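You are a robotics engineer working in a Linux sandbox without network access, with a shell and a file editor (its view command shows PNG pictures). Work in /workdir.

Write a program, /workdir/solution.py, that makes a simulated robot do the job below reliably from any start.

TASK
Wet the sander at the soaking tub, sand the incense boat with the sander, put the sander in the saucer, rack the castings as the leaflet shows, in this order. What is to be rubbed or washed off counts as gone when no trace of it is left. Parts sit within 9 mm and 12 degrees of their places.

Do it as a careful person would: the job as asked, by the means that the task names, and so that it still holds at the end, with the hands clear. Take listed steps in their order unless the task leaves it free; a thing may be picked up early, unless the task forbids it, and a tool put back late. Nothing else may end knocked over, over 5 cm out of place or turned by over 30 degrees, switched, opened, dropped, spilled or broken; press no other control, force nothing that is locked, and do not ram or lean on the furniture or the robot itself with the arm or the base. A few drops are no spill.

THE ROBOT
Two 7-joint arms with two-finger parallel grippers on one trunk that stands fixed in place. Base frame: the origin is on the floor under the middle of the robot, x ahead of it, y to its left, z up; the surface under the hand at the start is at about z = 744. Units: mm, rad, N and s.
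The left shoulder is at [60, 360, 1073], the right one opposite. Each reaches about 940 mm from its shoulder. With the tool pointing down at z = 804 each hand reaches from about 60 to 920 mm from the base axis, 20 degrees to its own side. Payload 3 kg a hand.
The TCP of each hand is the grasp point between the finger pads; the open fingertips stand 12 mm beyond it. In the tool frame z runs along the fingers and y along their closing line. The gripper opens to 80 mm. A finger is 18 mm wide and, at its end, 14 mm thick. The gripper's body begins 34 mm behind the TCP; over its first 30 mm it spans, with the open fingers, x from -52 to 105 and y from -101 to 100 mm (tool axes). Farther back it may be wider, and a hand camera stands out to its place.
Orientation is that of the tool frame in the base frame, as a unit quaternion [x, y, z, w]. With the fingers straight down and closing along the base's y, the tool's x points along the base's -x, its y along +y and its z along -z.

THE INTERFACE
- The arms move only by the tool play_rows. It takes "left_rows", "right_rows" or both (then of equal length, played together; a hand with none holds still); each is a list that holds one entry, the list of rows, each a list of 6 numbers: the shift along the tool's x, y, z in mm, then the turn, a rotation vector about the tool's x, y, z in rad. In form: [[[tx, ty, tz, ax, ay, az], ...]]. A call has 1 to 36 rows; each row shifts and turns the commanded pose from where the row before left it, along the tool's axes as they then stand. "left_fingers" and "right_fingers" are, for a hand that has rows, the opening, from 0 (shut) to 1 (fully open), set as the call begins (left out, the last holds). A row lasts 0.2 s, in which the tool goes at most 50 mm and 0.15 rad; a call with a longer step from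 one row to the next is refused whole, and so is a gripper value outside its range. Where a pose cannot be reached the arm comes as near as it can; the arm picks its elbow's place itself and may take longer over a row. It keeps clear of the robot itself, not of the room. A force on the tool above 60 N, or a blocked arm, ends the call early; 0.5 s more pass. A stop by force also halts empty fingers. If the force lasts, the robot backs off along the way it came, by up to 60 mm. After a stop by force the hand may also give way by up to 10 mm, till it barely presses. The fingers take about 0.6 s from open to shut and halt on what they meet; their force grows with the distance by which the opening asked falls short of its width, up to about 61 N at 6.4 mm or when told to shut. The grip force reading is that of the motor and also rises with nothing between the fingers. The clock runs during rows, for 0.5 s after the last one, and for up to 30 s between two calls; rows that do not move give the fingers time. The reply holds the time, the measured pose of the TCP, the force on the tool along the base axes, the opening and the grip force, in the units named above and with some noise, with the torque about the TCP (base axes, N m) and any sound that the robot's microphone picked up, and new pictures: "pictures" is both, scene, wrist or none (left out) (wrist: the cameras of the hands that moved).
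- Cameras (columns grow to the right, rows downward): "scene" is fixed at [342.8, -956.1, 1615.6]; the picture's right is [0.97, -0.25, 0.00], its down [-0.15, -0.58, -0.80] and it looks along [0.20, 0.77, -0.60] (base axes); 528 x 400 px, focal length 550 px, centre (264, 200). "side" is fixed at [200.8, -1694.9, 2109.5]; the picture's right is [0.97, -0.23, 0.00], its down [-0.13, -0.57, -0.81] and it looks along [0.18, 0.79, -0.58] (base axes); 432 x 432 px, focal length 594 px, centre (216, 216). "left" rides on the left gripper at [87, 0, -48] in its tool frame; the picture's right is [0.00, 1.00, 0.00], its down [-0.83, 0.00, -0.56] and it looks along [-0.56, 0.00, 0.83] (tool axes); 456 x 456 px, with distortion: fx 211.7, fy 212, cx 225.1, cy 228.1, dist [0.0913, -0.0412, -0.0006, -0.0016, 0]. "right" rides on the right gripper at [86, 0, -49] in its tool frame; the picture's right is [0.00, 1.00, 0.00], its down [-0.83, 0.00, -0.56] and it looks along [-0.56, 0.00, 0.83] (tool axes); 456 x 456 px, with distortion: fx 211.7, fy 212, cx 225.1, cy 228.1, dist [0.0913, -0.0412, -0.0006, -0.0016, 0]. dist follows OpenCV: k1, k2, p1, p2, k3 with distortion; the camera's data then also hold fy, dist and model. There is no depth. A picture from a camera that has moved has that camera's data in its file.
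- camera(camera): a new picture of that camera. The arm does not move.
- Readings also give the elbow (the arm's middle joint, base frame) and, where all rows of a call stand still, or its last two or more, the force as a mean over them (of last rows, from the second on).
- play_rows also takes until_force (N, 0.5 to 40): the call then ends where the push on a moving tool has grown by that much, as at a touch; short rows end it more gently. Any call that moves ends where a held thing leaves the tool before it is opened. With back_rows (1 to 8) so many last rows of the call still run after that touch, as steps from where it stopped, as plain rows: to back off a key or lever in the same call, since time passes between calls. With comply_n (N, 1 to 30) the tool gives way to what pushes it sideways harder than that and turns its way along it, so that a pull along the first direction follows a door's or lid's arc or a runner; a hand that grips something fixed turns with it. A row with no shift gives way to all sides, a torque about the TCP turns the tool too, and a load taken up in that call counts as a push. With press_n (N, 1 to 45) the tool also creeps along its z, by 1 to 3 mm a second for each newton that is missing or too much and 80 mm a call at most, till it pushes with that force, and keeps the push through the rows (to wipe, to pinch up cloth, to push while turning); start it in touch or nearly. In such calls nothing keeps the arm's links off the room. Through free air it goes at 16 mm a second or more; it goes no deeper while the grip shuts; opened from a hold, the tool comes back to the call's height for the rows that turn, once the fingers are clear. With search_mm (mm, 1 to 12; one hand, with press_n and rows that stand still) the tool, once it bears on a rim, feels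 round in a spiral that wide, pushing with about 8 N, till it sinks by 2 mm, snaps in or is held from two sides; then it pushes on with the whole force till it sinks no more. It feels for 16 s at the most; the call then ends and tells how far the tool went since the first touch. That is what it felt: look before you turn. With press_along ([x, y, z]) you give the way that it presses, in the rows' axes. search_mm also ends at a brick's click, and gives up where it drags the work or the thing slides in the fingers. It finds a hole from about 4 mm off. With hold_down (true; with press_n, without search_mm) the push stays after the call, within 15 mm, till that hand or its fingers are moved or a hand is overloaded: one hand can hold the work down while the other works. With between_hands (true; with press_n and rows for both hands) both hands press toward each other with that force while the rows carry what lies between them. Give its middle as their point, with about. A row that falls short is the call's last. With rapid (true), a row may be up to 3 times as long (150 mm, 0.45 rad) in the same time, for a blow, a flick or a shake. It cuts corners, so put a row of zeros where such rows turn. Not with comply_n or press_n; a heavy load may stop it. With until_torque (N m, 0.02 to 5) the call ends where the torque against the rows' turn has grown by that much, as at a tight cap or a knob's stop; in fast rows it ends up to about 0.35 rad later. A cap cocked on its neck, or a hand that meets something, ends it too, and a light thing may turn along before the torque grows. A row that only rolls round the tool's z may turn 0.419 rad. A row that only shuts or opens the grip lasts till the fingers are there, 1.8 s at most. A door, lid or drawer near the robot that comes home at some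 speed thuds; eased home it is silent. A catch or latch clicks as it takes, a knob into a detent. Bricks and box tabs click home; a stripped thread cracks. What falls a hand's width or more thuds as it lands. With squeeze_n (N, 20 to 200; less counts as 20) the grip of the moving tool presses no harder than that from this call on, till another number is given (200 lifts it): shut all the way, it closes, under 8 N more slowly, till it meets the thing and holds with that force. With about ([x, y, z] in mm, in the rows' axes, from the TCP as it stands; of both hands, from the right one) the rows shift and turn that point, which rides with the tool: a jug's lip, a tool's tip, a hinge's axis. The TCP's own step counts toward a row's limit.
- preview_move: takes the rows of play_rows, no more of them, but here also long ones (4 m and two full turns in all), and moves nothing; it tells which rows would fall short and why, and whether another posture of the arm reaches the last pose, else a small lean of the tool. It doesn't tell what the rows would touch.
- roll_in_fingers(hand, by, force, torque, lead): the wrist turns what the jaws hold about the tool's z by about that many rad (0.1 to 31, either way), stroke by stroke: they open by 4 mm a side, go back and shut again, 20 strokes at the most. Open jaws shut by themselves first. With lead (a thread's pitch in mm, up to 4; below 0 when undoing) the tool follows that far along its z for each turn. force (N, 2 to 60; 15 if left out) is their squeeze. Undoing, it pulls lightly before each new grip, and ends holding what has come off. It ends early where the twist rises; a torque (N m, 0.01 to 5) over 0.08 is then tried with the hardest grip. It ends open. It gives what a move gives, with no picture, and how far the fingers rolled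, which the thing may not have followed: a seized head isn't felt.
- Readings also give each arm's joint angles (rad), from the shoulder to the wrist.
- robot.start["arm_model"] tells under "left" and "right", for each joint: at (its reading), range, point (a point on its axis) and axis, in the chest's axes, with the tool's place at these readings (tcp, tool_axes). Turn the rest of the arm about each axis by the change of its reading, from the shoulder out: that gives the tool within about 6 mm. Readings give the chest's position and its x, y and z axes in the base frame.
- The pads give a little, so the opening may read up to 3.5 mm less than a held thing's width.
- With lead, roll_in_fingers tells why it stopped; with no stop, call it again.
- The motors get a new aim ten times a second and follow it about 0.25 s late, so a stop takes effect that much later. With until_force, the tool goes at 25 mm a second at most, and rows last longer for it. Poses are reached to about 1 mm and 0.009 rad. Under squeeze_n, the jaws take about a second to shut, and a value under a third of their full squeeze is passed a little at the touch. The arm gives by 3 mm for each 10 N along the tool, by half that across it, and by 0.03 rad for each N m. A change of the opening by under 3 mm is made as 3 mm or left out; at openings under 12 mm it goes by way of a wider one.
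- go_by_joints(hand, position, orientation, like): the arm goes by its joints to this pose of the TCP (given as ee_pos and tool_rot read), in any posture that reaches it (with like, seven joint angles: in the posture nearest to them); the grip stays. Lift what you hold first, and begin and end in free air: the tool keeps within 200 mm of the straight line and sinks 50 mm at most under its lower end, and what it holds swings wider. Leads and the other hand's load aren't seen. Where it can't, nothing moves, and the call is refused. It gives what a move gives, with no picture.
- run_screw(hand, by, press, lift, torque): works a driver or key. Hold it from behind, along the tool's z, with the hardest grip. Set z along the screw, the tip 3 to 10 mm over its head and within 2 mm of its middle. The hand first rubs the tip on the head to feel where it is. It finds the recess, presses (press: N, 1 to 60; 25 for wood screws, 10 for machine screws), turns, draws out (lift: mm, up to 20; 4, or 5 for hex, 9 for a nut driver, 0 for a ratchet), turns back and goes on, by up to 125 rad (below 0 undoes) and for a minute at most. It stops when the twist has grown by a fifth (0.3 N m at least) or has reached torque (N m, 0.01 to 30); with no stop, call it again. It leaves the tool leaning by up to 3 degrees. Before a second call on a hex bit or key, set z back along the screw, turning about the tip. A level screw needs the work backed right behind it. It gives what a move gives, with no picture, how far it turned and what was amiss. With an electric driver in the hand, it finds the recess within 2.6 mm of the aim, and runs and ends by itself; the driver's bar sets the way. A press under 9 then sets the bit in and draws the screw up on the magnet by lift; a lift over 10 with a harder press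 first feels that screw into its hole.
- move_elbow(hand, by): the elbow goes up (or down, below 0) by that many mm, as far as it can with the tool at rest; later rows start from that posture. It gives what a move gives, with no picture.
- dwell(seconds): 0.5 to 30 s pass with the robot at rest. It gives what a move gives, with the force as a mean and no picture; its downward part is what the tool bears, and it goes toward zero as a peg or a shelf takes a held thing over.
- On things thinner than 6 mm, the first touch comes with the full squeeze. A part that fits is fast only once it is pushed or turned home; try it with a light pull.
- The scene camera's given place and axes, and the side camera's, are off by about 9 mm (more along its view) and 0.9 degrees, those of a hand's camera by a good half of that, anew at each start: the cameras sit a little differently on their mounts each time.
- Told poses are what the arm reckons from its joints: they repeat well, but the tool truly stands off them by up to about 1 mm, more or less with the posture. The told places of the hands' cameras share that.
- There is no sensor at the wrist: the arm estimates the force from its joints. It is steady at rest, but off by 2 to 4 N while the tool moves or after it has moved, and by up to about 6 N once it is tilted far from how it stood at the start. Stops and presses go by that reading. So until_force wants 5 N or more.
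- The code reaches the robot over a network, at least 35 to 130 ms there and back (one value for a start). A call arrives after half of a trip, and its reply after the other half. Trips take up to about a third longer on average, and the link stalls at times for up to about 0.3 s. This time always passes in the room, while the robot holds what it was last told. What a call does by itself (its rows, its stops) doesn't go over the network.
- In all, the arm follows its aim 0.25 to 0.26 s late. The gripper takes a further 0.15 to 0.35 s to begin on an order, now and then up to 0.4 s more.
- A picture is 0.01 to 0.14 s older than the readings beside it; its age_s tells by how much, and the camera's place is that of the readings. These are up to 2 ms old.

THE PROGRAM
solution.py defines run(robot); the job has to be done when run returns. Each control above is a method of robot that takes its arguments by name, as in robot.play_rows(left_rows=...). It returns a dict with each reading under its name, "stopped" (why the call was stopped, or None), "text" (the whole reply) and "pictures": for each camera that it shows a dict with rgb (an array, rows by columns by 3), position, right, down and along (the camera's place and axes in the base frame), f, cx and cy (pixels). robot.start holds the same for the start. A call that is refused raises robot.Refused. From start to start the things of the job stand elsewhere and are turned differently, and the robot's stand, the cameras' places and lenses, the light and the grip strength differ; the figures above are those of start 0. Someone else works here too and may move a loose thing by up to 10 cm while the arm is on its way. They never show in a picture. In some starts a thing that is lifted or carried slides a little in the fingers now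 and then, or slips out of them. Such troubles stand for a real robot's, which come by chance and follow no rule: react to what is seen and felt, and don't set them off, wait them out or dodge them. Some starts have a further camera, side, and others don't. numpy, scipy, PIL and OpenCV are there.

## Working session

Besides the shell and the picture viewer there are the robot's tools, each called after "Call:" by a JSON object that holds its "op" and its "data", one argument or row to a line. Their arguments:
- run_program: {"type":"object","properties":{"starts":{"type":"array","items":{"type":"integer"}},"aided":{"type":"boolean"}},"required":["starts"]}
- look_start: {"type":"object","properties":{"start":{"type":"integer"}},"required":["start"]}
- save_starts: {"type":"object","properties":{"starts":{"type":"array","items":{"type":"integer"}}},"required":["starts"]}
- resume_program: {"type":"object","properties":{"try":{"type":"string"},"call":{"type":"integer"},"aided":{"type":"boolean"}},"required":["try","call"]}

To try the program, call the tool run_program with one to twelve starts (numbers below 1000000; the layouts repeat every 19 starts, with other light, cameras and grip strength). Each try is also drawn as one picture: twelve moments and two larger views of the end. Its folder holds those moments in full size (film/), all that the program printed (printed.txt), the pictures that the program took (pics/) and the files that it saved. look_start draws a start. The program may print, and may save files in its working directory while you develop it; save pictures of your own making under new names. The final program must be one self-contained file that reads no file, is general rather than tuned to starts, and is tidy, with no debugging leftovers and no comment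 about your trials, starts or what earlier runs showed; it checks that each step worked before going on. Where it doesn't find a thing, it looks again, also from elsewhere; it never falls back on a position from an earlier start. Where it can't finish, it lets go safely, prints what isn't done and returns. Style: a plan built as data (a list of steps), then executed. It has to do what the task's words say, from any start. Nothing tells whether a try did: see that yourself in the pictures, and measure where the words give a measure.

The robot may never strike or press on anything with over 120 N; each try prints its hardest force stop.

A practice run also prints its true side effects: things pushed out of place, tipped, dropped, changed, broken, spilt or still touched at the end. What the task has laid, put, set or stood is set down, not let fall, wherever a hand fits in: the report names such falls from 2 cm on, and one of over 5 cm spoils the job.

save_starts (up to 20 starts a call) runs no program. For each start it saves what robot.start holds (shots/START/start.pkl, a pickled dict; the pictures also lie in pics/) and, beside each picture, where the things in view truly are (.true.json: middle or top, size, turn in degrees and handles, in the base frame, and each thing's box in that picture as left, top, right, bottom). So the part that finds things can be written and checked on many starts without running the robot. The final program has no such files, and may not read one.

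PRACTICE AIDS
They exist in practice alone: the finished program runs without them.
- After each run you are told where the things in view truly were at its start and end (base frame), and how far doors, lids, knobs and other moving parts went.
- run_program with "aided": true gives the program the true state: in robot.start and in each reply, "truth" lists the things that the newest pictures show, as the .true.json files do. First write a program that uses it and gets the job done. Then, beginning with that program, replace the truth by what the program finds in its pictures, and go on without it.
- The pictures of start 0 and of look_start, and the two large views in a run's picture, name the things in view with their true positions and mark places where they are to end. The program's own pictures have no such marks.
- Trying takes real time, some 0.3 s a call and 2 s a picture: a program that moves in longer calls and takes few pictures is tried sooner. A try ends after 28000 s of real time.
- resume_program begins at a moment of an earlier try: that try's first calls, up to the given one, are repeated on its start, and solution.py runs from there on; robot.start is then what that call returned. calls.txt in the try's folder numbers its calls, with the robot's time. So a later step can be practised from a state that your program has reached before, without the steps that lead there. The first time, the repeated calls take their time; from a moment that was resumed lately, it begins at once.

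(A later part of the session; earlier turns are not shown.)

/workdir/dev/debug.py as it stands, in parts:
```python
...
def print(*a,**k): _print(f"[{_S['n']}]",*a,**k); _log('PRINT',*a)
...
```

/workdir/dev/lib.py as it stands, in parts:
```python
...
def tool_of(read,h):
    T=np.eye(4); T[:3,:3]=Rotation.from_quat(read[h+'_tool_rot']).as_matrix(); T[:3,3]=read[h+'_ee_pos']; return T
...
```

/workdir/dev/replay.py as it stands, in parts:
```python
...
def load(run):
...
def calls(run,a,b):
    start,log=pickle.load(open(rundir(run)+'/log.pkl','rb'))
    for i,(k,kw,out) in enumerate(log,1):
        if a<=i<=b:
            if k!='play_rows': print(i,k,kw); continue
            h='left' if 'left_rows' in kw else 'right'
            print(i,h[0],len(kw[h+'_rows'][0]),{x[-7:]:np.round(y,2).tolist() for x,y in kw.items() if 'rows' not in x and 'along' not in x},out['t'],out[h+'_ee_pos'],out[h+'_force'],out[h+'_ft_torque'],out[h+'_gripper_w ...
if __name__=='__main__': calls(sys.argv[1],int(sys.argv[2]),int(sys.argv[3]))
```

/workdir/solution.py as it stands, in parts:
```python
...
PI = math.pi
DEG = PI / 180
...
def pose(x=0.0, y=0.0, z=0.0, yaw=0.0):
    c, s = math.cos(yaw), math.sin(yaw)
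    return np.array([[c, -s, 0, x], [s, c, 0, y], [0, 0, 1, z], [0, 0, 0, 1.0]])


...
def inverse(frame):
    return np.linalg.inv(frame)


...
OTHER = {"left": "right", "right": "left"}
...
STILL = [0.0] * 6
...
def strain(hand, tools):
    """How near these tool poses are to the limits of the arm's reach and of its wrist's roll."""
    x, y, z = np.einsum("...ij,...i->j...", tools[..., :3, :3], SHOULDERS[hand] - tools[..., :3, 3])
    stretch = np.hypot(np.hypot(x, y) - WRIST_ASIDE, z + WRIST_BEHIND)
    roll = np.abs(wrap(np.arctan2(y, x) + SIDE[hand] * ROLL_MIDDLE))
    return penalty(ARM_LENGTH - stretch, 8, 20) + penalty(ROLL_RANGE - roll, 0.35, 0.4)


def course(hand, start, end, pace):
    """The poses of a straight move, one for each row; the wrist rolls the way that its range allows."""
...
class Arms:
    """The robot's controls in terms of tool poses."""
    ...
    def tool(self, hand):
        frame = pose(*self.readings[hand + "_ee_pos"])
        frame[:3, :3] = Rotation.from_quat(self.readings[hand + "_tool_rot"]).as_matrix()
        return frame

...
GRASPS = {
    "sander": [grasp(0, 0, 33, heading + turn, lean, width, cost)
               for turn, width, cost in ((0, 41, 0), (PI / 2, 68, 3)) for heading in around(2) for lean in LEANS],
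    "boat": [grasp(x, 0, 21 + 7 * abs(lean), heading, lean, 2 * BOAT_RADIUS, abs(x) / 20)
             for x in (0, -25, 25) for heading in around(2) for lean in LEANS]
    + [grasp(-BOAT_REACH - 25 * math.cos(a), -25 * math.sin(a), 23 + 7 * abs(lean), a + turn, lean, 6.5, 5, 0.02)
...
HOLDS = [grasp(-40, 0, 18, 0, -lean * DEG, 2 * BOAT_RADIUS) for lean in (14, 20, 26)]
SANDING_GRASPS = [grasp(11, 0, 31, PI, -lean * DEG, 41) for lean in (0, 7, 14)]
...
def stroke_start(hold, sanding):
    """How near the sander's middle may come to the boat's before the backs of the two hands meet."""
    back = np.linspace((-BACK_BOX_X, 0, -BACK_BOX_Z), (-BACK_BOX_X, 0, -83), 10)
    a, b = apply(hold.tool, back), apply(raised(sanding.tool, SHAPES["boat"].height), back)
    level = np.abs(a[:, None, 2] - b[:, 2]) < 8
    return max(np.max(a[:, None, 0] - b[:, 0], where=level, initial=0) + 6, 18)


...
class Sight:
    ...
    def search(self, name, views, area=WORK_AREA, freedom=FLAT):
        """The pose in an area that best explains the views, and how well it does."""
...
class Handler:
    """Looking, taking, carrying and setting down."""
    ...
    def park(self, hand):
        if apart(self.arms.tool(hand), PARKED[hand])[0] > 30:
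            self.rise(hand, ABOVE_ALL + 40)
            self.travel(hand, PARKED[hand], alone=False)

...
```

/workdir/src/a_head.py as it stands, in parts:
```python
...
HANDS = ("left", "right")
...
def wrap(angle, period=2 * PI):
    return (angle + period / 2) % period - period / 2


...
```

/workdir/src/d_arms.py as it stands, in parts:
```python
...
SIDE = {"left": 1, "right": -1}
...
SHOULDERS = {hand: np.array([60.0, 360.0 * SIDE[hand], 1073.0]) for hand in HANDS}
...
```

Call:
{"op": "run_program", "data": {
  "starts": [0,1,2,3,4,5],
  "aided": true
}}

```text
start 0: the program ran to its end; ended at 300 s after 128 calls; force stops 0; side effects: drain boat is still touched; wet block is still touched; picture: runs/011_start0/film.png
truly, at the start (base frame, mm): sander middle [524.0, 30.0, 764.0], turned 71.0 degrees; soaking tub middle [572.0, 300.0, 786.0], turned 105.0 degrees; incense boat middle [634.0, 92.0, 754.0], turned 9.0 degrees; saucer top [539.0, -162.0, 748.0], turned 110.0 degrees; peg drainer middle [733.0, -137.0, 780.0], turned -83.0 degrees; taper pot middle [644.0, 266.0, 782.0], turned 105.0 degrees; taper pot middle [606.0, 372.0, 782.0], turned 105.0 degrees; cube pot middle [499.0, 334.0, 770.0], turned 105.0 degrees; six-sided pot middle [538.0, 228.0, 775.0], turned 105.0 degrees; saucer middle [539.0, -162.0, 752.0], turned -70.0 degrees; liner flask middle [734.0, -427.0, 798.0], turned -79.0 degrees; drainer leaflet middle [914.0, 104.0, 877.0], turned -79.0 degrees
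truly, at the end (base frame, mm): sander middle [553.0, -64.0, 879.0], turned 59.0 degrees; soaking tub middle [572.0, 300.0, 786.0], turned 105.0 degrees; incense boat middle [588.0, -8.0, 754.0], turned 59.0 degrees; saucer top [539.0, -162.0, 748.0], turned 110.0 degrees; peg drainer middle [733.0, -137.0, 780.0], turned -83.0 degrees; taper pot middle [645.0, 266.0, 782.0], turned 105.0 degrees; taper pot middle [606.0, 372.0, 782.0], turned 105.0 degrees; cube pot middle [499.0, 334.0, 770.0], turned 105.0 degrees; six-sided pot middle [538.0, 227.0, 775.0], turned 105.0 degrees; saucer middle [539.0, -162.0, 752.0], turned -70.0 degrees; drainer leaflet middle [914.0, 104.0, 877.0], turned -79.0 degrees; liner flask middle [734.0, -427.0, 798.0], turned -79.0 degrees
[55] wet the sander at the soaking tub: the right hand met something on its way down to the sander
[100] sand the incense boat: the right hand fell short: out of reach
[114] sand the incense boat: the right hand fell short: out of reach
[128] sand the incense boat: the right hand fell short: out of reach
[128] Not done: sand the incense boat; put the sander in the saucer; rack the incense boat; rack a taper pot; rack the other taper pot; rack the cube pot; rack the six-sided pot; draw the hands back

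start 1: the program ran to its end; ended at 162 s after 64 calls; force stops 0; side effects: none; picture: runs/011_start1/film.png
truly, at the start (base frame, mm): sander middle [493.0, -41.0, 764.0], turned 56.0 degrees; soaking tub middle [569.0, 205.0, 786.0], turned 92.0 degrees; incense boat middle [624.0, -93.0, 754.0], turned -26.0 degrees; saucer top [479.0, -272.0, 748.0], turned 89.0 degrees; peg drainer middle [668.0, -370.0, 780.0], turned 2.0 degrees; taper pot middle [632.0, 155.0, 782.0], turned 92.0 degrees; taper pot middle [619.0, 267.0, 782.0], turned 92.0 degrees; cube pot middle [507.0, 254.0, 770.0], turned 92.0 degrees; six-sided pot middle [520.0, 142.0, 775.0], turned 92.0 degrees; saucer middle [479.0, -272.0, 752.0], turned -91.0 degrees; liner flask middle [616.0, -552.0, 798.0], turned -88.0 degrees; soap pump middle [707.0, -590.0, 806.0], turned -88.0 degrees; pump stand middle [717.0, -589.0, 783.0], turned -88.0 degrees; dispenser sleeve middle [618.0, -637.0, 787.0], turned -88.0 degrees; soap holder middle [513.0, -615.0, 756.0], turned -88.0 degrees; drainer leaflet middle [862.0, -39.0, 877.0], turned -85.0 degrees
truly, at the end (base frame, mm): sander middle [554.0, 20.0, 764.0], turned 53.0 degrees; soaking tub middle [569.0, 205.0, 786.0], turned 92.0 degrees; incense boat middle [640.0, -101.0, 754.0], turned -105.0 degrees; saucer top [479.0, -272.0, 748.0], turned 89.0 degrees; peg drainer middle [668.0, -370.0, 780.0], turned 2.0 degrees; taper pot middle [632.0, 155.0, 782.0], turned 92.0 degrees; taper pot middle [619.0, 267.0, 782.0], turned 92.0 degrees; cube pot middle [507.0, 254.0, 770.0], turned 92.0 degrees; six-sided pot middle [520.0, 142.0, 775.0], turned 92.0 degrees; saucer middle [479.0, -272.0, 752.0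], turned -91.0 degrees; drainer leaflet middle [862.0, -39.0, 877.0], turned -85.0 degrees
[51] wet the sander at the soaking tub: no hand can bring the sander to its place
[58] wet the sander at the soaking tub: no hand can bring the sander to its place
[64] wet the sander at the soaking tub: no hand can bring the sander to its place
[64] Not done: wet the sander at the soaking tub; sand the incense boat; put the sander in the saucer; rack the incense boat; rack a taper pot; rack the other taper pot; rack the cube pot; rack the six-sided pot; draw the hands back

start 2: the program ran to its end; ended at 758 s after 302 calls; force stops 0; side effects: none; picture: runs/011_start2/film.png
truly, at the start (base frame, mm): sander middle [552.0, 19.0, 766.0], turned 152.0 degrees; soaking tub middle [626.0, 256.0, 787.0], turned 100.0 degrees; incense boat middle [762.0, 40.0, 756.0], turned -122.0 degrees; saucer top [561.0, -114.0, 749.0], turned -97.0 degrees; peg drainer middle [760.0, -237.0, 782.0], turned -88.0 degrees; taper pot middle [695.0, 215.0, 784.0], turned 100.0 degrees; taper pot middle [666.0, 325.0, 784.0], turned 100.0 degrees; cube pot middle [557.0, 297.0, 772.0], turned 100.0 degrees; six-sided pot middle [585.0, 187.0, 777.0], turned 100.0 degrees; saucer middle [561.0, -114.0, 754.0], turned 83.0 degrees; liner flask middle [776.0, -487.0, 800.0], turned -80.0 degrees; soap pump middle [871.0, -512.0, 808.0], turned -80.0 degrees; soap holder middle [682.0, -564.0, 758.0], turned -80.0 degrees
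truly, at the end (base frame, mm): sander middle [561.0, -113.0, 770.0], turned -97.0 degrees; soaking tub middle [626.0, 256.0, 787.0], turned 100.0 degrees; incense boat middle [718.0, -194.0, 769.0], turned -88.0 degrees; saucer top [561.0, -114.0, 749.0], turned -97.0 degrees; peg drainer middle [760.0, -237.0, 782.0], turned -88.0 degrees; taper pot middle [810.0, -324.0, 798.0], turned 74.0 degrees; taper pot middle [805.0, -147.0, 798.0], turned -79.0 degrees; cube pot middle [807.0, -235.0, 786.0], turned -178.0 degrees; six-sided pot middle [721.0, -326.0, 791.0], turned 32.0 degrees
[302] The job is done.

start 3: the program ran to its end; ended at 688 s after 280 calls; force stops 0; side effects: none; picture: runs/011_start3/film.png
truly, at the start (base frame, mm): sander middle [635.0, -33.0, 751.0], turned 174.0 degrees; soaking tub middle [730.0, 203.0, 773.0], turned 99.0 degrees; incense boat middle [807.0, -54.0, 741.0], turned 34.0 degrees; saucer top [646.0, -235.0, 735.0], turned 86.0 degrees; peg drainer middle [833.0, -339.0, 767.0], turned -91.0 degrees; taper pot middle [799.0, 162.0, 769.0], turned 99.0 degrees; taper pot middle [772.0, 271.0, 769.0], turned 99.0 degrees; cube pot middle [662.0, 244.0, 757.0], turned 99.0 degrees; six-sided pot middle [689.0, 134.0, 762.0], turned 99.0 degrees; saucer middle [646.0, -235.0, 739.0], turned -94.0 degrees
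truly, at the end (base frame, mm): sander middle [646.0, -236.0, 755.0], turned 86.0 degrees; soaking tub middle [730.0, 203.0, 773.0], turned 99.0 degrees; incense boat middle [793.0, -294.0, 754.0], turned -91.0 degrees; saucer top [646.0, -235.0, 735.0], turned 86.0 degrees; peg drainer middle [833.0, -339.0, 767.0], turned -91.0 degrees; taper pot middle [880.0, -428.0, 783.0], turned -138.0 degrees; taper pot middle [883.0, -251.0, 783.0], turned 94.0 degrees; cube pot middle [662.0, 244.0, 758.0], turned 99.0 degrees; six-sided pot middle [689.0, 134.0, 762.0], turned 99.0 degrees; soap pump middle [882.0, -597.0, 793.0], turned -86.0 degrees; liner flask middle [789.0, -564.0, 785.0], turned -86.0 degrees; pump stand middle [892.0, -597.0, 770.0], turned -86.0 degrees; dispenser sleeve middle [795.0, -649.0, 774.0], turned -86.0 degrees; soap holder middle [689.0, -632.0, 743.0], turned -86.0 degrees; saucer middle [646.0, -235.0, 739.0], turned -94.0 degrees; drainer leaflet middle [1029.0, -65.0, 864.0], turned -85.0 degrees
[268] rack the cube pot: no hand can bring the cube pot to its place
[274] rack the cube pot: no hand can bring the cube pot to its place
[280] rack the cube pot: no hand can bring the cube pot to its place
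[280] Not done: rack the cube pot; rack the six-sided pot; draw the hands back

start 4: the program ran to its end; ended at 626 s after 269 calls; force stops 0; side effects: none; picture: runs/011_start4/film.png
truly, at the start (base frame, mm): sander middle [488.0, -177.0, 765.0], turned -151.0 degrees; soaking tub middle [616.0, 29.0, 786.0], turned 80.0 degrees; incense boat middle [610.0, -226.0, 755.0], turned 136.0 degrees; saucer top [379.0, -380.0, 748.0], turned 85.0 degrees; peg drainer middle [580.0, -460.0, 781.0], turned -107.0 degrees; taper pot middle [667.0, -33.0, 783.0], turned 80.0 degrees; taper pot middle [677.0, 80.0, 783.0], turned 80.0 degrees; cube pot middle [565.0, 90.0, 771.0], turned 80.0 degrees; six-sided pot middle [555.0, -23.0, 776.0], turned 80.0 degrees; saucer middle [379.0, -380.0, 753.0], turned -95.0 degrees; liner flask middle [472.0, -688.0, 799.0], turned -102.0 degrees; soap pump middle [552.0, -745.0, 807.0], turned -102.0 degrees; pump stand middle [561.0, -747.0, 784.0], turned -102.0 degrees; drainer leaflet middle [842.0, -256.0, 878.0], turned -102.0 degrees; dispenser sleeve middle [454.0, -771.0, 787.0], turned -102.0 degrees; soap holder middle [357.0, -725.0, 757.0], turned -102.0 degrees
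truly, at the end (base frame, mm): sander middle [379.0, -381.0, 769.0], turned -95.0 degrees; soaking tub middle [616.0, 29.0, 786.0], turned 80.0 degrees; incense boat middle [555.0, -405.0, 768.0], turned -107.0 degrees; saucer top [379.0, -380.0, 748.0], turned 85.0 degrees; peg drainer middle [580.0, -460.0, 781.0], turned -107.0 degrees; taper pot middle [599.0, -557.0, 797.0], turned 5.0 degrees; taper pot middle [651.0, -390.0, 797.0], turned 23.0 degrees; cube pot middle [625.0, -475.0, 785.0], turned 163.0 degrees; six-sided pot middle [513.0, -533.0, 790.0], turned 12.0 degrees; saucer middle [379.0, -380.0, 753.0], turned -95.0 degrees; liner flask middle [472.0, -688.0, 799.0], turned -102.0 degrees
[198] rack the other taper pot: the right hand fell short: stopped in row 4 (right hand): the held thing left the tool; the commanded pose is now the measured one
[269] The job is done.

start 5: the program ran to its end; ended at 319 s after 118 calls; force stops 0; side effects: drain boat is still touched; wet block is still touched; picture: runs/011_start5/film.png
truly, at the start (base frame, mm): sander middle [565.0, 79.0, 767.0], turned 59.0 degrees; soaking tub middle [587.0, 299.0, 788.0], turned 101.0 degrees; incense boat middle [727.0, 80.0, 757.0], turned 21.0 degrees; saucer top [537.0, -95.0, 750.0], turned 102.0 degrees; peg drainer middle [729.0, -179.0, 783.0], turned -92.0 degrees; taper pot middle [657.0, 261.0, 785.0], turned 101.0 degrees; taper pot middle [625.0, 369.0, 785.0], turned 101.0 degrees; cube pot middle [517.0, 337.0, 773.0], turned 101.0 degrees; six-sided pot middle [549.0, 229.0, 778.0], turned 101.0 degrees; saucer middle [537.0, -95.0, 755.0], turned -78.0 degrees
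truly, at the end (base frame, mm): sander middle [340.0, -430.0, 1107.0], turned 0.0 degrees; soaking tub middle [587.0, 299.0, 788.0], turned 101.0 degrees; incense boat middle [734.0, 50.0, 860.0], turned -176.0 degrees; saucer top [537.0, -95.0, 750.0], turned 102.0 degrees; peg drainer middle [729.0, -179.0, 783.0], turned -92.0 degrees; taper pot middle [657.0, 261.0, 785.0], turned 102.0 degrees; taper pot middle [625.0, 369.0, 785.0], turned 102.0 degrees; cube pot middle [517.0, 337.0, 773.0], turned 101.0 degrees; six-sided pot middle [549.0, 229.0, 778.0], turned 102.0 degrees; drainer leaflet middle [944.0, 55.0, 880.0], turned -80.0 degrees; saucer middle [537.0, -95.0, 755.0], turned -78.0 degrees
[110] sand the incense boat: the left hand fell short: out of reach
[114] sand the incense boat: the left hand fell short: out of reach
[118] sand the incense boat: the left hand fell short: out of reach
[118] Not done: sand the incense boat; put the sander in the saucer; rack the incense boat; rack a taper pot; rack the other taper pot; rack the cube pot; rack the six-sided pot; draw the hands back
```

```bash
cd /workdir; sed -i "s/if not l.startswith(('left','right','chest','t:','stopped'))/if not l.startswith(('left','right','chest','t:','stopped','done'))/" dev/replay.py; grep -v "stock\|mounts" runs/011_start0/log.txt | cut -c1-140 | head -32; python3 dev/replay.py 011_0 98 100; grep -v "stock\|mounts" runs/011_start1/log.txt | cut -c1-140 | tail -12; grep "station" runs/011_start5/log.txt;  tail -12 runs/011_start5/log.txt | cut -c1-140; python3 dev/replay.py 011_5 109 111; grep -A14 "^.191" runs/011_start4/log.txt | cut -c1-150;  python3 dev/replay.py 011_4 197 199
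```

```text
[35 t104] station right (584.2,-6.7,744.6,-120) [-20, -14]
[35 t104] take right boat w6.5 z3 l0
[37 t112]   confirm boat True (633.5,90.9,744.6,9) 0.84 err [-0.5, -1.1, 0.6] 0.1 tilt 0
[41 t122]   took True 6.3
[41 t122] set down right (584.2,-6.7,744.6,60)
[43 t125]   in hand boat  [1.7, -0.4, -1.2] -0.4 err [-0.7, 0.2, -1.4] 0.1 tilt 0
[46 t131]   lowered -0.9 [0.5, -0.5, 1.0]
[50 t137]   confirm boat True (586.2,-7.8,744.6,60) 0.89 err [0.2, -1.8, 0.6] 0.1 tilt 0
[50 t137] take right sander w41 z-7 l0
[52 t141]   confirm sander True (524.3,28.7,744.6,72) 0.69 err [0.3, -1.3, 0.6] 0.7 tilt 0
[55 t149] PRINT wet the sander at the soaking tub: the right hand met something on its way down to the sander
[62 t158] take right sander w41 z-7 l0
[64 t160]   confirm sander True (524.3,29.0,744.6,71) 0.68 err [0.3, -1.0, 0.6] 0.4 tilt 0
[68 t170]   took True 40.1
[68 t170] set down right (514.2,73.3,744.6,60)
[70 t172]   in hand sander  [1.4, 0.5, -0.5] -0.9 err [1.1, 0.5, -0.3] -0.1 tilt 0
[73 t178]   lowered -0.1 [-0.1, 0.4, 1.5]
[77 t183]   confirm sander True (513.7,71.9,744.6,59) 0.76 err [-0.3, -0.1, 0.6] -0.6 tilt 0
[77 t183] take right sander w41 z-9 l-14
[79 t185]   confirm sander True (513.9,71.9,744.6,60) 0.84 err [-0.1, -0.1, 0.6] -0.2 tilt 0
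[83 t194]   took True 40.1
[85 t197]   in hand sander  [2.2, -0.1, -0.3] -0.7 err [1.7, 0.6, -0.1] 0.3 tilt 0
[85 t197]   confirm tub True (571.9,299.5,744.6,178) 0.84 err [-0.1, -0.5, 0.1] 0.0 tilt 0
[90 t210] take left boat w56 z-2 l-20
[94 t224]   confirm boat True (586.3,-6.6,744.6,60) 0.91 err [0.3, -0.6, 0.6] 0.4 tilt 0
[98 t234]   took True 54.5
[100 t241] PRINT sand the incense boat: the right hand fell short: out of reach
[105 t248] take left boat w56 z-2 l-20
[108 t254]   confirm boat True (586.5,-7.1,744.6,60) 0.88 err [-0.5, -0.1, 0.6] -0.2 tilt 0
[112 t263]   took True 54.5
[114 t270] PRINT sand the incense boat: the right hand fell short: out of reach
[119 t277] take left boat w56 z-2 l-20
[42 t129]   in hand boat  [0.3, -0.6, -0.2] -0.2 err [-0.2, 0.2, 0.6] -0.1 tilt 0
[45 t135]   lowered -0.1 [0.8, -0.3, 1.1]
[49 t140]   confirm boat True (639.7,-101.1,745.1,-105) 0.93 err [-0.3, -0.1, 1.1] -0.1 tilt 0
[49 t140] take right sander w41 z-9 l-7
[51 t143]     search sander (553.6,20.7,745.1,52) 0.74
[51 t143]   confirm sander True (553.6,20.7,745.1,52) 0.74 err [-0.4, 0.7, 1.1] -0.6 tilt 0
[51 t143]   took False 79.9
[51 t143] PRINT wet the sander at the soaking tub: no hand can bring the sander to its place
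[58 t153] PRINT wet the sander at the soaking tub: no hand can bring the sander to its place
[64 t162] PRINT wet the sander at the soaking tub: no hand can bring the sander to its place
[64 t162] PRINT Not done: wet the sander at the soaking tub; sand the incense boat; put the sander in the saucer; rack the incense boat; rac
[64 t162] end cpu 64
[35 t105] station right (738.2,47.3,747.1,-105) [-20, -14]
[96 t270]   confirm tub True (586.5,298.8,747.1,1) 0.76 err [-0.5, -0.2, 0.6] 0.0 tilt 0
[101 t282] take left boat w56 z3 l20
[105 t298]   confirm boat True (738.8,46.8,747.1,-106) 0.88 err [-0.2, -0.2, 0.1] -0.1 tilt 0
[109 t307]   took True 54.3
[109 t307] set down left (738.2,47.3,747.1,75)
[110 t310] PRINT sand the incense boat: the left hand fell short: out of reach
[113 t314] set down left (738.2,47.3,747.1,75)
[114 t315] PRINT sand the incense boat: the left hand fell short: out of reach
[117 t318] set down left (738.2,47.3,747.1,75)
[118 t319] PRINT sand the incense boat: the left hand fell short: out of reach
[118 t319] PRINT Not done: sand the incense boat; put the sander in the saucer; rack the incense boat; rack a taper pot; rack the other tape
[118 t319] end cpu 60
[191 t472]   confirm taper pot True (652.2,-390.4,763.5,-35) 0.88 err [1.2, -0.4, 0.5] 0.0 tilt 180
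[191 t472] take right second taper pot w50 z-9 l0
[193 t478]   confirm second taper pot True (667.8,-33.2,749.5,-2) 0.8 err [-0.2, -0.2, 0.5] 0.0 tilt 179
[197 t486]   took True 49.6
[197 t486] set down right (599.7,-558.4,763.5,-85)
[198 t488] STOP stopped in row 4 (right hand): the held thing left the tool; the commanded pose is now the measured one
[198 t488] PRINT rack the other taper pot: the right hand fell short: stopped in row 4 (right hand): the held thing left the tool; the commanded pose 
[204 t497] take right second taper pot w50 z-9 l0
[206 t499]     search second taper pot (665.1,-51.2,749.5,-173) 0.84
[206 t499]   confirm second taper pot True (665.1,-51.2,749.5,-173) 0.84 err [0.1, -0.2, 0.5] 0.0 tilt 180
[206 t499]   took False 80.0
[206 t499] take right second taper pot w50 z-9 l0
[208 t502]   confirm second taper pot True (665.0,-51.0,749.5,177) 0.77 err [-0.0, 0.0, 0.5] 0.0 tilt 180
[212 t510]   took True 49.2
[212 t510] set down right (599.7,-558.4,763.5,95)
[214 t515]   in hand second taper pot  [-1.7, 0.6, -0.1] 1.9 err [-0.4, -0.2, 0.7] 0.0 tilt 180Traceback (most recent call last):
  File "/workdir/dev/replay.py", line 35, in <module>
    if __name__=='__main__': calls(sys.argv[1],int(sys.argv[2]),int(sys.argv[3]))
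                             ~~~~~^^^^^^^^^^^^^^^^^^^^^^^^^^^^^^^^^^^^^^^^^^^^^^^
  File "/workdir/dev/replay.py", line 29, in calls
    start,log=pickle.load(open(rundir(run)+'/log.pkl','rb'))
                          ~~~~^^^^^^^^^^^^^^^^^^^^^^^^^^^^^
FileNotFoundError: [Errno 2] No such file or directory: '/workdir/runs/011_start0/log.pkl'
Traceback (most recent call last):
  File "/workdir/dev/replay.py", line 35, in <module>
    if __name__=='__main__': calls(sys.argv[1],int(sys.argv[2]),int(sys.argv[3]))
                             ~~~~~^^^^^^^^^^^^^^^^^^^^^^^^^^^^^^^^^^^^^^^^^^^^^^^
  File "/workdir/dev/replay.py", line 29, in calls
    start,log=pickle.load(open(rundir(run)+'/log.pkl','rb'))
                          ~~~~^^^^^^^^^^^^^^^^^^^^^^^^^^^^^
FileNotFoundError: [Errno 2] No such file or directory: '/workdir/runs/011_start5/log.pkl'
Traceback (most recent call last):
  File "/workdir/dev/replay.py", line 35, in <module>
    if __name__=='__main__': calls(sys.argv[1],int(sys.argv[2]),int(sys.argv[3]))
                             ~~~~~^^^^^^^^^^^^^^^^^^^^^^^^^^^^^^^^^^^^^^^^^^^^^^^
  File "/workdir/dev/replay.py", line 29, in calls
    start,log=pickle.load(open(rundir(run)+'/log.pkl','rb'))
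                          ~~~~^^^^^^^^^^^^^^^^^^^^^^^^^^^^^
FileNotFoundError: [Errno 2] No such file or directory: '/workdir/runs/011_start4/log.pkl'
```

```bash
cd /workdir && cat > dev/j7.py <<'E'
from replay import *
for d in sorted(glob.glob('runs/'+sys.argv[1]+'*')):
    start,log=pickle.load(open(d+'/log.pkl','rb'))
    if d.endswith('0'): print([j['range'] for j in start['arm_model']['left']['joints']] if 'joints' in start['arm_model']['left'] else start['arm_model']['left'])
    for h in HANDS:
        E=[];J=[]
        for k,kw,o in log:
            if k!='play_rows' or h+'_rows' not in kw: continue
            T=tool_of(o,h); x,y,z=T[:3,:3].T@(SHOULDERS[h]-T[:3,3]); dl=math.atan2(y,x)
            j=o[h+'_joint angles']; E.append(wrap(j[6]-SIDE[h]*dl)); J.append(j)
        E=np.array(E); J=np.array(J)
        print(d[5:],h[0],'j7-model',np.percentile(E,[0,10,50,90,100]),'min',J.min(0),'max',J.max(0))
E
python3 dev/j7.py 011
```

```text
Traceback (most recent call last):
  File "/workdir/dev/j7.py", line 3, in <module>
    start,log=pickle.load(open(d+'/log.pkl','rb'))
                          ~~~~^^^^^^^^^^^^^^^^^^^
FileNotFoundError: [Errno 2] No such file or directory: 'runs/011_start0/log.pkl'
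```

```bash
cd /workdir && ls -la runs/011_start0; tail -5 dev/debug.py
```

```text
total 1540
drwxr-xr-x  4 agent agent    4096 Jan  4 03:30 .
drwxr-xr-x 22 agent agent    4096 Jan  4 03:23 ..
-rw-r--r--  1 agent agent    2593 Jan  1  1970 calls.txt
drwxr-xr-x  2 agent agent    4096 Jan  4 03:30 film
-rw-r--r--  1 agent agent 1477914 Jan  1  1970 film.png
-rw-r--r--  1 agent agent    3260 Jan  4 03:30 log.txt
drwxr-xr-x  2 agent agent    4096 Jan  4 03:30 pics
-rw-r--r--  1 agent agent     505 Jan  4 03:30 printed.txt
-rw-r--r--  1 agent agent   68241 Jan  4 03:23 solution.py
    rec=_Rec(robot)
    try: _run(rec)
    except Exception: traceback.print_exc(file=__import__('sys').stdout)
    _log('end cpu',round(time.process_time())); open('log.txt','w').write('\n'.join(_LOG)+'\n')
    if not hasattr(robot,'replay'): pickle.dump(({a:b for a,b in robot.start.items() if a!='pictures'},rec.log),open('log.pkl','wb'))
```

```bash
cd /workdir && sed -i "s/    if not hasattr(robot,'replay'): pickle/    pickle/" dev/debug.py && cat src/*.py > solution.py && cat >> solution.py <<'E'
def run(robot):
    print(robot.start['text'])
    a=Arms(robot); h='right' if a.tool('right')[2,3]<1050 else 'left'
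    T=a.tool(h); x,y,z=T[:3,:3].T@(SHOULDERS[h]-T[:3,3]); print(h,'delta',math.atan2(y,x),strain(h,T))
    if h=='right':
        tgt=pose(586.3,-6.6,744.6,-120*DEG)@pose(42,0,105)@SANDING_GRASPS[2].tool
    else:
        g=[g for g in GRASPS['boat'] if g.width==56 and abs(g.tool[2,0]-math.sin(20*DEG))<.01]
        print([(strain(h,pose(738.8,46.8,747.1,-106*DEG)@k.tool),strain(h,pose(738.2,47.3,747.1,75*DEG)@k.tool)) for k in g])
        k=min(g,key=lambda k:strain(h,pose(738.8,46.8,747.1,-106*DEG)@k.tool)+strain(h,pose(738.2,47.3,747.1,75*DEG)@k.tool)+k.cost)
        tgt=pose(738.2,47.3,777.1,75*DEG)@k.tool
    tools=course(h,T,tgt,35)
    print([round(float(strain(h,t)),1) for t in tools])
    steps = [inverse(p) @ q for p, q in zip([T] + tools, tools)]
    rows = [np.r_[step[:3, 3], cv2.Rodrigues(step[:3, :3])[0][:, 0]].tolist() for step in steps]
    r=robot.preview_move(**{h+'_rows':[rows]}); print(r)
E
python3 -c "
import pickle
st=pickle.load(open('shots/0/start.pkl','rb')); print(st['arm_model'])"
```

```text
{'left': {'at': [0.13177, -0.27437, 0.15865, 2.39616, 0.05096, 1.01665, 0.25813], 'range': [[-2.86234, 2.86234], [-1.72788, 1.72788], [-2.86234, 2.86234], [0.10472, 3.03687], [-2.86234, 2.86234], [-0.57596, 3.12414], [-3.64774, 2.07694]], 'point': [[60.0, 360.0, 0.0], [60.0, 360.0, 0.0], [-24.9, 371.3, 304.2], [51.1, 348.0, 326.3], [407.8, 249.6, 194.4], [407.8, 249.6, 194.4], [492.9, 227.1, 87.4]], 'axis': [[0.0, 0.0, -1.0], [0.1315, 0.9913, 0.0], [0.2686, -0.0356, -0.9626], [0.2806, 0.9589, 0.0428], [-0.8223, 0.2172, 0.5259], [0.255, 0.9669, -0.0005], [-0.0002, 0.0006, 1.0]], 'slides': [False, False, False, False, False, False, False], 'tcp': [492.9, 227.0, -12.6], 'tool_axes': [[-1.0, -0.0003, -0.0002], [-0.0003, 1.0, -0.0006], [0.0002, -0.0006, -1.0]]},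 'right': {'at': [0.27437, 0.26145, 0.1028, 1.61984, -0.0295, 1.26135, 0.38048], 'range': [[-2.86234, 2.86234], [-1.72788, 1.72788], [-2.86234, 2.86234], [0.10472, 3.03687], [-2.86234, 2.86234], [-0.57596, 3.12414], [-3.64774, 2.07694]], 'point': [[60.0, -360.0, 0.0], [60.0, -360.0, 0.0], [138.6, -337.9, 305.3], [212.7, -308.2, 284.0], [576.2, -164.6, 245.7], [576.2, -164.6, 245.7], [657.9, -131.9, 138.8]], 'axis': [[0.0, 0.0, 1.0], [-0.271, 0.9626, 0.0], [0.2489, 0.0701, 0.966], [-0.365, 0.9306, 0.0265], [0.8838, 0.3553, -0.3043], [-0.3734, 0.9277, -0.0015], [0.0008, -0.0013, -1.0]], 'slides': [False, False, False, False, False, False, False], 'tcp': [658.0, -132.0, 38.8], 'tool_axes': [[-1.0, -0.0023, -0.0008], [-0.0023, 1.0, -0.0013], [0.0008, -0.0013, -1.0]]}}
```

Call:
{"op": "resume_program", "data": {
  "try": "011_start0",
  "call": 100
}}

```text
start 0: the program ran to its end; ended at 241 s after 1 calls; force stops 0; side effects: drain boat is still touched; wet block is still touched; picture: runs/012_start0/film.png
truly, at the start (base frame, mm): sander middle [524.0, 30.0, 764.0], turned 71.0 degrees; soaking tub middle [572.0, 300.0, 786.0], turned 105.0 degrees; incense boat middle [634.0, 92.0, 754.0], turned 9.0 degrees; saucer top [539.0, -162.0, 748.0], turned 110.0 degrees; peg drainer middle [733.0, -137.0, 780.0], turned -83.0 degrees; taper pot middle [644.0, 266.0, 782.0], turned 105.0 degrees; taper pot middle [606.0, 372.0, 782.0], turned 105.0 degrees; cube pot middle [499.0, 334.0, 770.0], turned 105.0 degrees; six-sided pot middle [538.0, 228.0, 775.0], turned 105.0 degrees; saucer middle [539.0, -162.0, 752.0], turned -70.0 degrees; liner flask middle [734.0, -427.0, 798.0], turned -79.0 degrees; drainer leaflet middle [914.0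, 104.0, 877.0], turned -79.0 degrees
truly, at the end (base frame, mm): sander middle [555.0, -63.0, 879.0], turned 61.0 degrees; soaking tub middle [572.0, 300.0, 786.0], turned 105.0 degrees; incense boat middle [586.0, -7.0, 754.0], turned 60.0 degrees; saucer top [539.0, -162.0, 748.0], turned 110.0 degrees; peg drainer middle [733.0, -137.0, 780.0], turned -83.0 degrees; taper pot middle [645.0, 266.0, 782.0], turned 105.0 degrees; taper pot middle [606.0, 372.0, 782.0], turned 105.0 degrees; cube pot middle [499.0, 334.0, 770.0], turned 105.0 degrees; six-sided pot middle [538.0, 227.0, 775.0], turned 105.0 degrees; saucer middle [539.0, -162.0, 752.0], turned -70.0 degrees; drainer leaflet middle [914.0, 104.0, 877.0], turned -79.0 degrees; liner flask middle [734.0, -427.0, 798.0], turned -79.0 degrees
t: 240.6
left_ee_pos: [606.3, 28.3, 761.7]
left_tool_rot: [0.85, 0.496, -0.15, 0.091]
left_force: [-0.8, 0.8, 2.1]
left_ft_torque: [0.04, -0.13, 0.15]
left_gripper_width: 54.5
left_gripper_force: 60.7
left_joint angles: [0.548, 0.77, -0.059, 1.78, 0.642, 0.698, -2.1]
left_elbow: [301.0, 218.8, 1243.3]
right_ee_pos: [549.5, -73.4, 889.5]
right_tool_rot: [-0.503, 0.856, 0.06, 0.105]
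right_force: [0.9, -0.7, -1.0]
right_ft_torque: [0.16, -0.13, 0.19]
right_gripper_width: 40.1
right_gripper_force: 60.6
right_joint angles: [0.663, 0.278, -0.124, 2.293, 0.405, 0.386, -0.878]
right_elbow: [197.1, -266.1, 1355.0]
right hand out of reach, approached as far as the arm can: row 2 (row 2: the arm would meet the other arm; short by 8.0 mm and 0.0 rad)
right joints allow a turn about the tool's z of: [0.349, -1.047]
chest position: [-0.2, -0.1, 1073.0]
chest axes: [[1.0, 0.0, 0.0], [0.0, 1.0, 0.0], [0.0, 0.0, 1.0]]
right delta 0.5890666817132356 0.2405602334719424
[0.2]
{'stopped': None, 'text': 'right hand would fall short: row 1 (row 1: the arm would meet the other arm; short by 25.0 mm and 0.017 rad; no clear posture reaches the last pose from here; it does with the tool turned by [0.244, 0.07, 0.052] rad about the base axes)', 'right hand would fall short': 'row 1 (row 1: the arm would meet the other arm; short by 25.0 mm and 0.017 rad; no clear posture reaches the last pose from here; it does with the tool turned by [0.244, 0.07, 0.052] rad about the base axes)', 'pictures': {}}
```

Call:
{"op": "resume_program", "data": {
  "try": "011_start5",
  "call": 110
}}

```text
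start 5: the program ran to its end; ended at 310 s after 1 calls; force stops 0; side effects: drain boat is still touched; wet block is still touched; picture: runs/013_start5/film.png
truly, at the start (base frame, mm): sander middle [565.0, 79.0, 767.0], turned 59.0 degrees; soaking tub middle [587.0, 299.0, 788.0], turned 101.0 degrees; incense boat middle [727.0, 80.0, 757.0], turned 21.0 degrees; saucer top [537.0, -95.0, 750.0], turned 102.0 degrees; peg drainer middle [729.0, -179.0, 783.0], turned -92.0 degrees; taper pot middle [657.0, 261.0, 785.0], turned 101.0 degrees; taper pot middle [625.0, 369.0, 785.0], turned 101.0 degrees; cube pot middle [517.0, 337.0, 773.0], turned 101.0 degrees; six-sided pot middle [549.0, 229.0, 778.0], turned 101.0 degrees; saucer middle [537.0, -95.0, 755.0], turned -78.0 degrees
truly, at the end (base frame, mm): sander middle [340.0, -430.0, 1107.0], turned 0.0 degrees; soaking tub middle [587.0, 299.0, 788.0], turned 101.0 degrees; incense boat middle [738.0, 47.0, 787.0], turned -165.0 degrees; saucer top [537.0, -95.0, 750.0], turned 102.0 degrees; peg drainer middle [729.0, -179.0, 783.0], turned -92.0 degrees; taper pot middle [657.0, 261.0, 785.0], turned 102.0 degrees; taper pot middle [625.0, 369.0, 785.0], turned 102.0 degrees; cube pot middle [517.0, 337.0, 773.0], turned 101.0 degrees; six-sided pot middle [549.0, 229.0, 778.0], turned 102.0 degrees; drainer leaflet middle [944.0, 55.0, 880.0], turned -80.0 degrees; saucer middle [537.0, -95.0, 755.0], turned -78.0 degrees
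t: 309.8
left_ee_pos: [737.0, 47.4, 801.4]
left_tool_rot: [-0.126, 0.977, -0.02, -0.172]
left_force: [0.0, 0.5, -1.4]
left_ft_torque: [0.25, 0.21, -0.07]
left_gripper_width: 54.3
left_gripper_force: 44.8
left_joint angles: [0.237, 1.428, 0.536, 0.464, -0.325, 1.581, 0.703]
left_elbow: [363.9, 242.9, 1048.1]
left hand out of reach, approached as far as the arm can: row 12 (row 12: the arm is stretched; short by 1.0 mm and 0.122 rad)
right_ee_pos: [330.9, -429.7, 1121.0]
right_tool_rot: [-0.002, 1.0, -0.001, 0.0]
right_force: [3.3, 2.0, -0.6]
right_ft_torque: [-0.4, 0.48, -0.1]
right_gripper_width: 39.9
right_gripper_force: 44.8
right_joint angles: [-0.052, -0.932, -0.155, 2.705, -0.129, 1.363, -0.12]
right_elbow: [-145.1, -361.8, 1327.1]
left joints allow a turn about the tool's z of: [4.363, -1.396]
chest position: [-0.2, 0.1, 1073.0]
chest axes: [[1.0, 0.0, 0.0], [0.0, 1.0, 0.0], [0.0, 0.0, 1.0]]
left delta 0.6433805527354505 inf
[(np.float64(0.799156143248158), np.float64(2.3683491137166426)), (np.float64(2.2317618676708806), np.float64(0.8050523703556912)), (np.float64(0.7147081940978153), np.float64(2.7666108652892154)), (np.float64(1.9849679139697995), np.float64(0.9621856662943232)), (np.float64(0.940316471880614), np.float64(2.0814199826862536)), (np.float64(2.567681510745082), np.float64(0.7129471110402494))]
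[inf, inf, inf, inf, inf, inf, inf, inf, inf, inf, inf, inf, inf, 2.9, 1.6, 1.1, 0.9, 0.7]
{'stopped': None, 'text': 'left hand would fall short: row 1, 2, 3, 4, 5, 7, 9 (row 1: the arm is stretched; short by 2.0 mm and 0.052 rad; another posture of the arm reaches the last pose)', 'left hand would fall short': 'row 1, 2, 3, 4, 5, 7, 9 (row 1: the arm is stretched; short by 2.0 mm and 0.052 rad; another posture of the arm reaches the last pose)', 'pictures': {}}
```

```bash
cd /workdir && tail -16 runs/011_start3/log.txt | cut -c1-160; grep -h "SOUND\|STOP\|False" runs/011_start[2-5]/log.txt | cut -c1-150; cat src/*.py > solution.py && cat >> solution.py <<'E'
import re,pickle
def run(robot):
    H=Handler(robot); a=H.arms
    for h in HANDS: H.park(h)
    def rows(h,wps):
        tools=[]; idx=[]; cur=a.tool(h)
        for w in wps:
            c=course(h,cur,w,500); tools+=c[:-1][7::8]+[w]; idx.append(len(tools)); cur=w
        steps = [inverse(p) @ q for p, q in zip([a.tool(h)] + tools, tools)]
        return [np.r_[s[:3, 3], cv2.Rodrigues(s[:3, :3])[0][:, 0]].tolist() for s in steps],idx
    out={}
    for xy in ((580,0),(720,40),(560,-240),(500,-100)):
      for hand in HANDS:
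        for turn in range(-45,46,15):
          for i,hold in enumerate(HOLDS):
            for j,sd in enumerate(SANDING_GRASPS):
                f=pose(*xy,744,SIDE[hand]*PI/2+turn*DEG)
                over=lambda x,y,z:f@pose(x,y,20+z)@sd.tool
                n=stroke_start(hold,sd)
                if n>30 or not np.isfinite(strain(OTHER[hand],f@hold.tool)+strain(hand,over(n,0,0))): continue
                r1,i1=rows(OTHER[hand],[f@hold.tool])
                r2,i2=rows(hand,[over(140,0,105),over(100,0,70),over(70,0,70),over(70,0,40),over(42,0,40),over(42,0,10),over(42,12,0),over(n,12,0),over(42,-12,0),over(n,-12,0)])
                t=robot.preview_move(**{OTHER[hand]+'_rows':[r1+[STILL]*len(r2)],hand+'_rows':[[STILL]*len(r1)+r2]})['text']
                m=re.search(hand+r' hand would fall short: row ([\d, ]+)',t)
                bad=[int(x) for x in re.findall(r'\d+',m.group(1))] if m else []
                out[xy,hand,turn,i,j]=(''.join('x' if k+len(r1) in bad else '.' for k in i2),t)
    pickle.dump(out,open('prev.pkl','wb'))
E
```

```text
[244 t619]   in hand second taper pot  [-0.8, -0.3, 0.0] 2.1 err [0.3, 0.0, 0.6] 0.0 tilt 180
[247 t625]   lowered 1.1 [0.0, 2.8, 1.8]
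[251 t630]   confirm second taper pot True (649.4,-92.0,732.2,-4) 0.85 err [-0.6, 0.0, 1.2] 0.0 tilt 180
[251 t630] take right second taper pot w50 z-14 l-20
[255 t645]   confirm second taper pot True (649.9,-92.1,732.2,-3) 0.78 err [-0.1, -0.1, 1.2] 0.0 tilt 180
[259 t654]   took True 50.0
[259 t654] set down right (879.4,-428.1,750.2,-68)
[261 t658]   in hand second taper pot  [0.0, 0.4, -0.4] -0.3 err [-0.0, -0.2, 0.3] 0.0 tilt 180
[261 t658]   confirm drainer True (833.6,-339.4,732.2,-91) 0.75 err [0.6, -0.4, 1.2] 0.3 tilt 0
[264 t666]   lowered -0.1 [-0.1, 0.5, -0.3]
[268 t671]   confirm second taper pot True (879.7,-427.8,750.2,-67) 0.87 err [-0.3, 0.2, 1.2] 0.0 tilt 180
[268 t671] PRINT rack the cube pot: no hand can bring the cube pot to its place
[274 t679] PRINT rack the cube pot: no hand can bring the cube pot to its place
[280 t688] PRINT rack the cube pot: no hand can bring the cube pot to its place
[280 t688] PRINT Not done: rack the cube pot; rack the six-sided pot; draw the hands back
[280 t688] end cpu 67
[202 t518]   took False 79.9
[198 t488] STOP stopped in row 4 (right hand): the held thing left the tool; the commanded pose is now the measured one
[206 t499]   took False 80.0
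```

Call:
{"op": "run_program", "data": {
  "starts": [7],
  "aided": true
}}

```text
start 7: the program ran to its end; ended at 44 s after 276 calls; force stops 0; side effects: none; picture: runs/014_start7/film.png
truly, at the start (base frame, mm): sander middle [624.0, -167.0, 770.0], turned 178.0 degrees; soaking tub middle [591.0, 129.0, 791.0], turned 91.0 degrees; incense boat middle [561.0, -72.0, 760.0], turned -176.0 degrees; saucer top [487.0, -340.0, 753.0], turned 80.0 degrees; peg drainer middle [656.0, -405.0, 786.0], turned -88.0 degrees; taper pot middle [653.0, 78.0, 788.0], turned 91.0 degrees; taper pot middle [642.0, 191.0, 788.0], turned 91.0 degrees; cube pot middle [529.0, 180.0, 776.0], turned 91.0 degrees; six-sided pot middle [540.0, 67.0, 781.0], turned 91.0 degrees; saucer middle [487.0, -340.0, 758.0], turned -100.0 degrees
truly, at the end (base frame, mm): sander middle [624.0, -167.0, 770.0], turned 178.0 degrees; soaking tub middle [591.0, 129.0, 791.0], turned 91.0 degrees; incense boat middle [561.0, -72.0, 760.0], turned -176.0 degrees; saucer top [487.0, -340.0, 753.0], turned 80.0 degrees; peg drainer middle [656.0, -405.0, 786.0], turned -88.0 degrees; taper pot middle [653.0, 78.0, 788.0], turned 91.0 degrees; taper pot middle [642.0, 191.0, 788.0], turned 91.0 degrees; cube pot middle [529.0, 180.0, 776.0], turned 91.0 degrees; six-sided pot middle [540.0, 67.0, 781.0], turned 91.0 degrees; saucer middle [487.0, -340.0, 758.0], turned -100.0 degrees
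```

```bash
cd /workdir && python3 - <<'E'
import pickle,collections
o=pickle.load(open('runs/014_start7/prev.pkl','rb'))
R=collections.defaultdict(list)
for (xy,h,t,i,j),(s,txt) in o.items(): R[xy,h[0],t].append(f"{i}{j}:{s if 'x' in s else 'ok'}{'!' if ('right' if h=='left' else 'left')+' hand would' in txt else ''}")
for k,v in R.items(): print(k,*v)
print([t for s,t in o.values() if 'x' in s][3][:600])
E
```

```text
((580, 0), 'l', -45) 02:ok 11:ok 12:ok 21:ok 22:ok
((580, 0), 'l', -30) 02:ok 11:ok 12:ok 21:.........x 22:ok
((580, 0), 'l', -15) 02:ok 11:ok 12:ok 21:ok 22:ok
((580, 0), 'l', 0) 02:ok 11:ok 12:ok 21:.......x.. 22:ok
((580, 0), 'l', 15) 02:ok 11:......xxx. 12:.......x.. 21:.......x.x 22:ok
((580, 0), 'l', 30) 02:....x.xxxx 11:....xxxxxx 12:.......x.x 21:.......x.x 22:ok
((580, 0), 'l', 45) 02:..x.xxxxxx 11:..x.xxxxxx 12:....xxxx.x 21:....x..x.x 22:ok
((580, 0), 'r', -45) 02:..xxxxxxxx 11:..x.xxxxxx 12:....xx.x.x 21:....xx.x.x 22:ok
((580, 0), 'r', -30) 02:....xxxxxx 11:....xxxxxx 12:.......x.x 21:.......x.x 22:ok
((580, 0), 'r', -15) 02:ok 11:....xxxxxx 12:.........x 21:.......x.x 22:ok
((580, 0), 'r', 0) 02:ok 11:ok 12:ok 21:.........x 22:ok
((580, 0), 'r', 15) 02:ok 11:ok 12:ok 21:ok 22:ok
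((580, 0), 'r', 30) 02:ok 11:ok 12:ok 21:.......x.. 22:ok
((580, 0), 'r', 45) 02:ok 11:ok 12:ok 21:ok 22:ok
((720, 40), 'l', -45) 02:xx........ 11:ok 12:xx........ 21:ok 22:xx........
((720, 40), 'l', -30) 02:ok 11:ok 12:ok 21:ok 22:ok
((720, 40), 'l', -15) 02:ok 11:ok 12:ok 21:ok 22:ok
((720, 40), 'l', 0) 02:ok 11:ok 12:ok 21:ok 22:ok
((720, 40), 'l', 15) 02:ok 11:ok 12:ok 21:ok 22:ok
((720, 40), 'l', 30) 02:ok 11:.......x.x 12:ok 21:ok 22:ok
((720, 40), 'r', -45) 02:..xxxxxxxx 11:....xxxxxx 12:....x..x.x 21:.......x.x 22:ok
((720, 40), 'r', -30) 02:....xx.xxx 11:....xxxxxx 12:.........x 21:.......x.x 22:ok
((720, 40), 'r', -15) 02:ok 11:.........x 12:ok 21:.........x 22:ok
((720, 40), 'r', 0) 02:ok 11:.......x.. 12:ok 21:ok 22:ok
((720, 40), 'r', 15) 02:.......x.. 11:......xx.. 12:.......x.. 21:......xx.. 22:.......x..
((720, 40), 'r', 30) 02:ok 11:......xx.. 12:.......x.. 21:.....xxx.x 22:.......x..
((720, 40), 'r', 45) 11:xx........ 12:xxxx..xx.. 21:xx.....x.. 22:xxxx..x...
((560, -240), 'l', -45) 02:...xxxxxxx 11:..xxxxxxxx 12:...xxxxxxx 21:....x..xxx 22:.....x..xx
((560, -240), 'l', -30) 02:....xx.xxx 11:....xxxxxx 12:....x..x.x 21:....x..xxx 22:ok
((560, -240), 'l', -15) 02:....xxxx.x 11:....xxxxxx 12:....x..xxx 21:....xxxx.x 22:ok
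((560, -240), 'l', 0) 02:..x.xxxxxx 11:..xxxxxxxx 12:....xxxx.x 21:....x..xxx 22:ok
((560, -240), 'l', 15) 02:..xxxxxxxx 11:..xxxxxxxx 12:....xx.xxx 21:....x..x.x 22:ok
((560, -240), 'l', 30) 02:..xxxxxxxx 11:..xxxxxxxx 12:....x..x.x 21:....xx.x.x 22:ok
((560, -240), 'l', 45) 02:..xxxxxxxx 11:..xxxxxxxx 12:....x....x 21:..xxxxxxxx 22:ok
((560, -240), 'r', -45) 02:ok 11:ok 12:ok 21:ok 22:ok
((560, -240), 'r', -30) 02:ok 11:ok 12:ok 21:ok 22:ok
((560, -240), 'r', -15) 02:ok 11:ok 12:ok 21:ok 22:ok
((560, -240), 'r', 0) 02:ok 11:ok 12:ok 21:ok 22:ok
((560, -240), 'r', 15) 02:ok 11:ok 12:ok 21:ok 22:ok
((560, -240), 'r', 30) 02:ok 11:ok 12:ok 21:ok 22:ok
((560, -240), 'r', 45) 02:ok 11:ok 12:ok 21:ok 22:ok
((500, -100), 'l', -45) 02:ok 11:....xxxxxx 12:.......xxx 21:.......x.x 22:ok
((500, -100), 'l', -30) 02:ok 11:....xxxxxx 12:.......x.. 21:.......x.x 22:ok
((500, -100), 'l', -15) 02:ok 11:....xxxxxx 12:....x..x.x 21:....x..xxx 22:ok
((500, -100), 'l', 0) 02:....xxxxxx 11:....xxxxxx 12:....x..xxx 21:....xxxx.x 22:ok
((500, -100), 'l', 15) 02:..x.xxxxxx 11:..xxxxxxxx 12:....xxxx.x 21:....x..xxx 22:ok
((500, -100), 'l', 30) 02:..xxxxxxxx 11:..xxxxxxxx 12:....xxxxxx 21:.......x.x 22:ok
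((500, -100), 'l', 45) 02:..xxxxxxxx 11:..x.xxxxxx 12:....x..xxx 21:....x..x.x 22:ok
((500, -100), 'r', -45) 02:....xxxxxx 11:....xxxxxx 12:....x..x.x 21:.......x.x 22:ok
((500, -100), 'r', -30) 02:ok 11:....xxxxxx 12:.........x 21:.......x.x 22:ok
((500, -100), 'r', -15) 02:ok 11:ok 12:ok 21:.........x 22:ok
((500, -100), 'r', 0) 02:ok 11:ok 12:ok 21:ok 22:ok
((500, -100), 'r', 15) 02:ok 11:ok 12:ok 21:ok 22:ok
((500, -100), 'r', 30) 02:ok 11:ok 12:ok 21:ok 22:ok
((500, -100), 'r', 45) 02:ok 11:ok 12:ok 21:ok 22:ok
left hand would fall short: row 11 (row 11: the arm would meet the other arm; short by 11.0 mm and 0.0 rad; another posture of the arm reaches the last pose)
```

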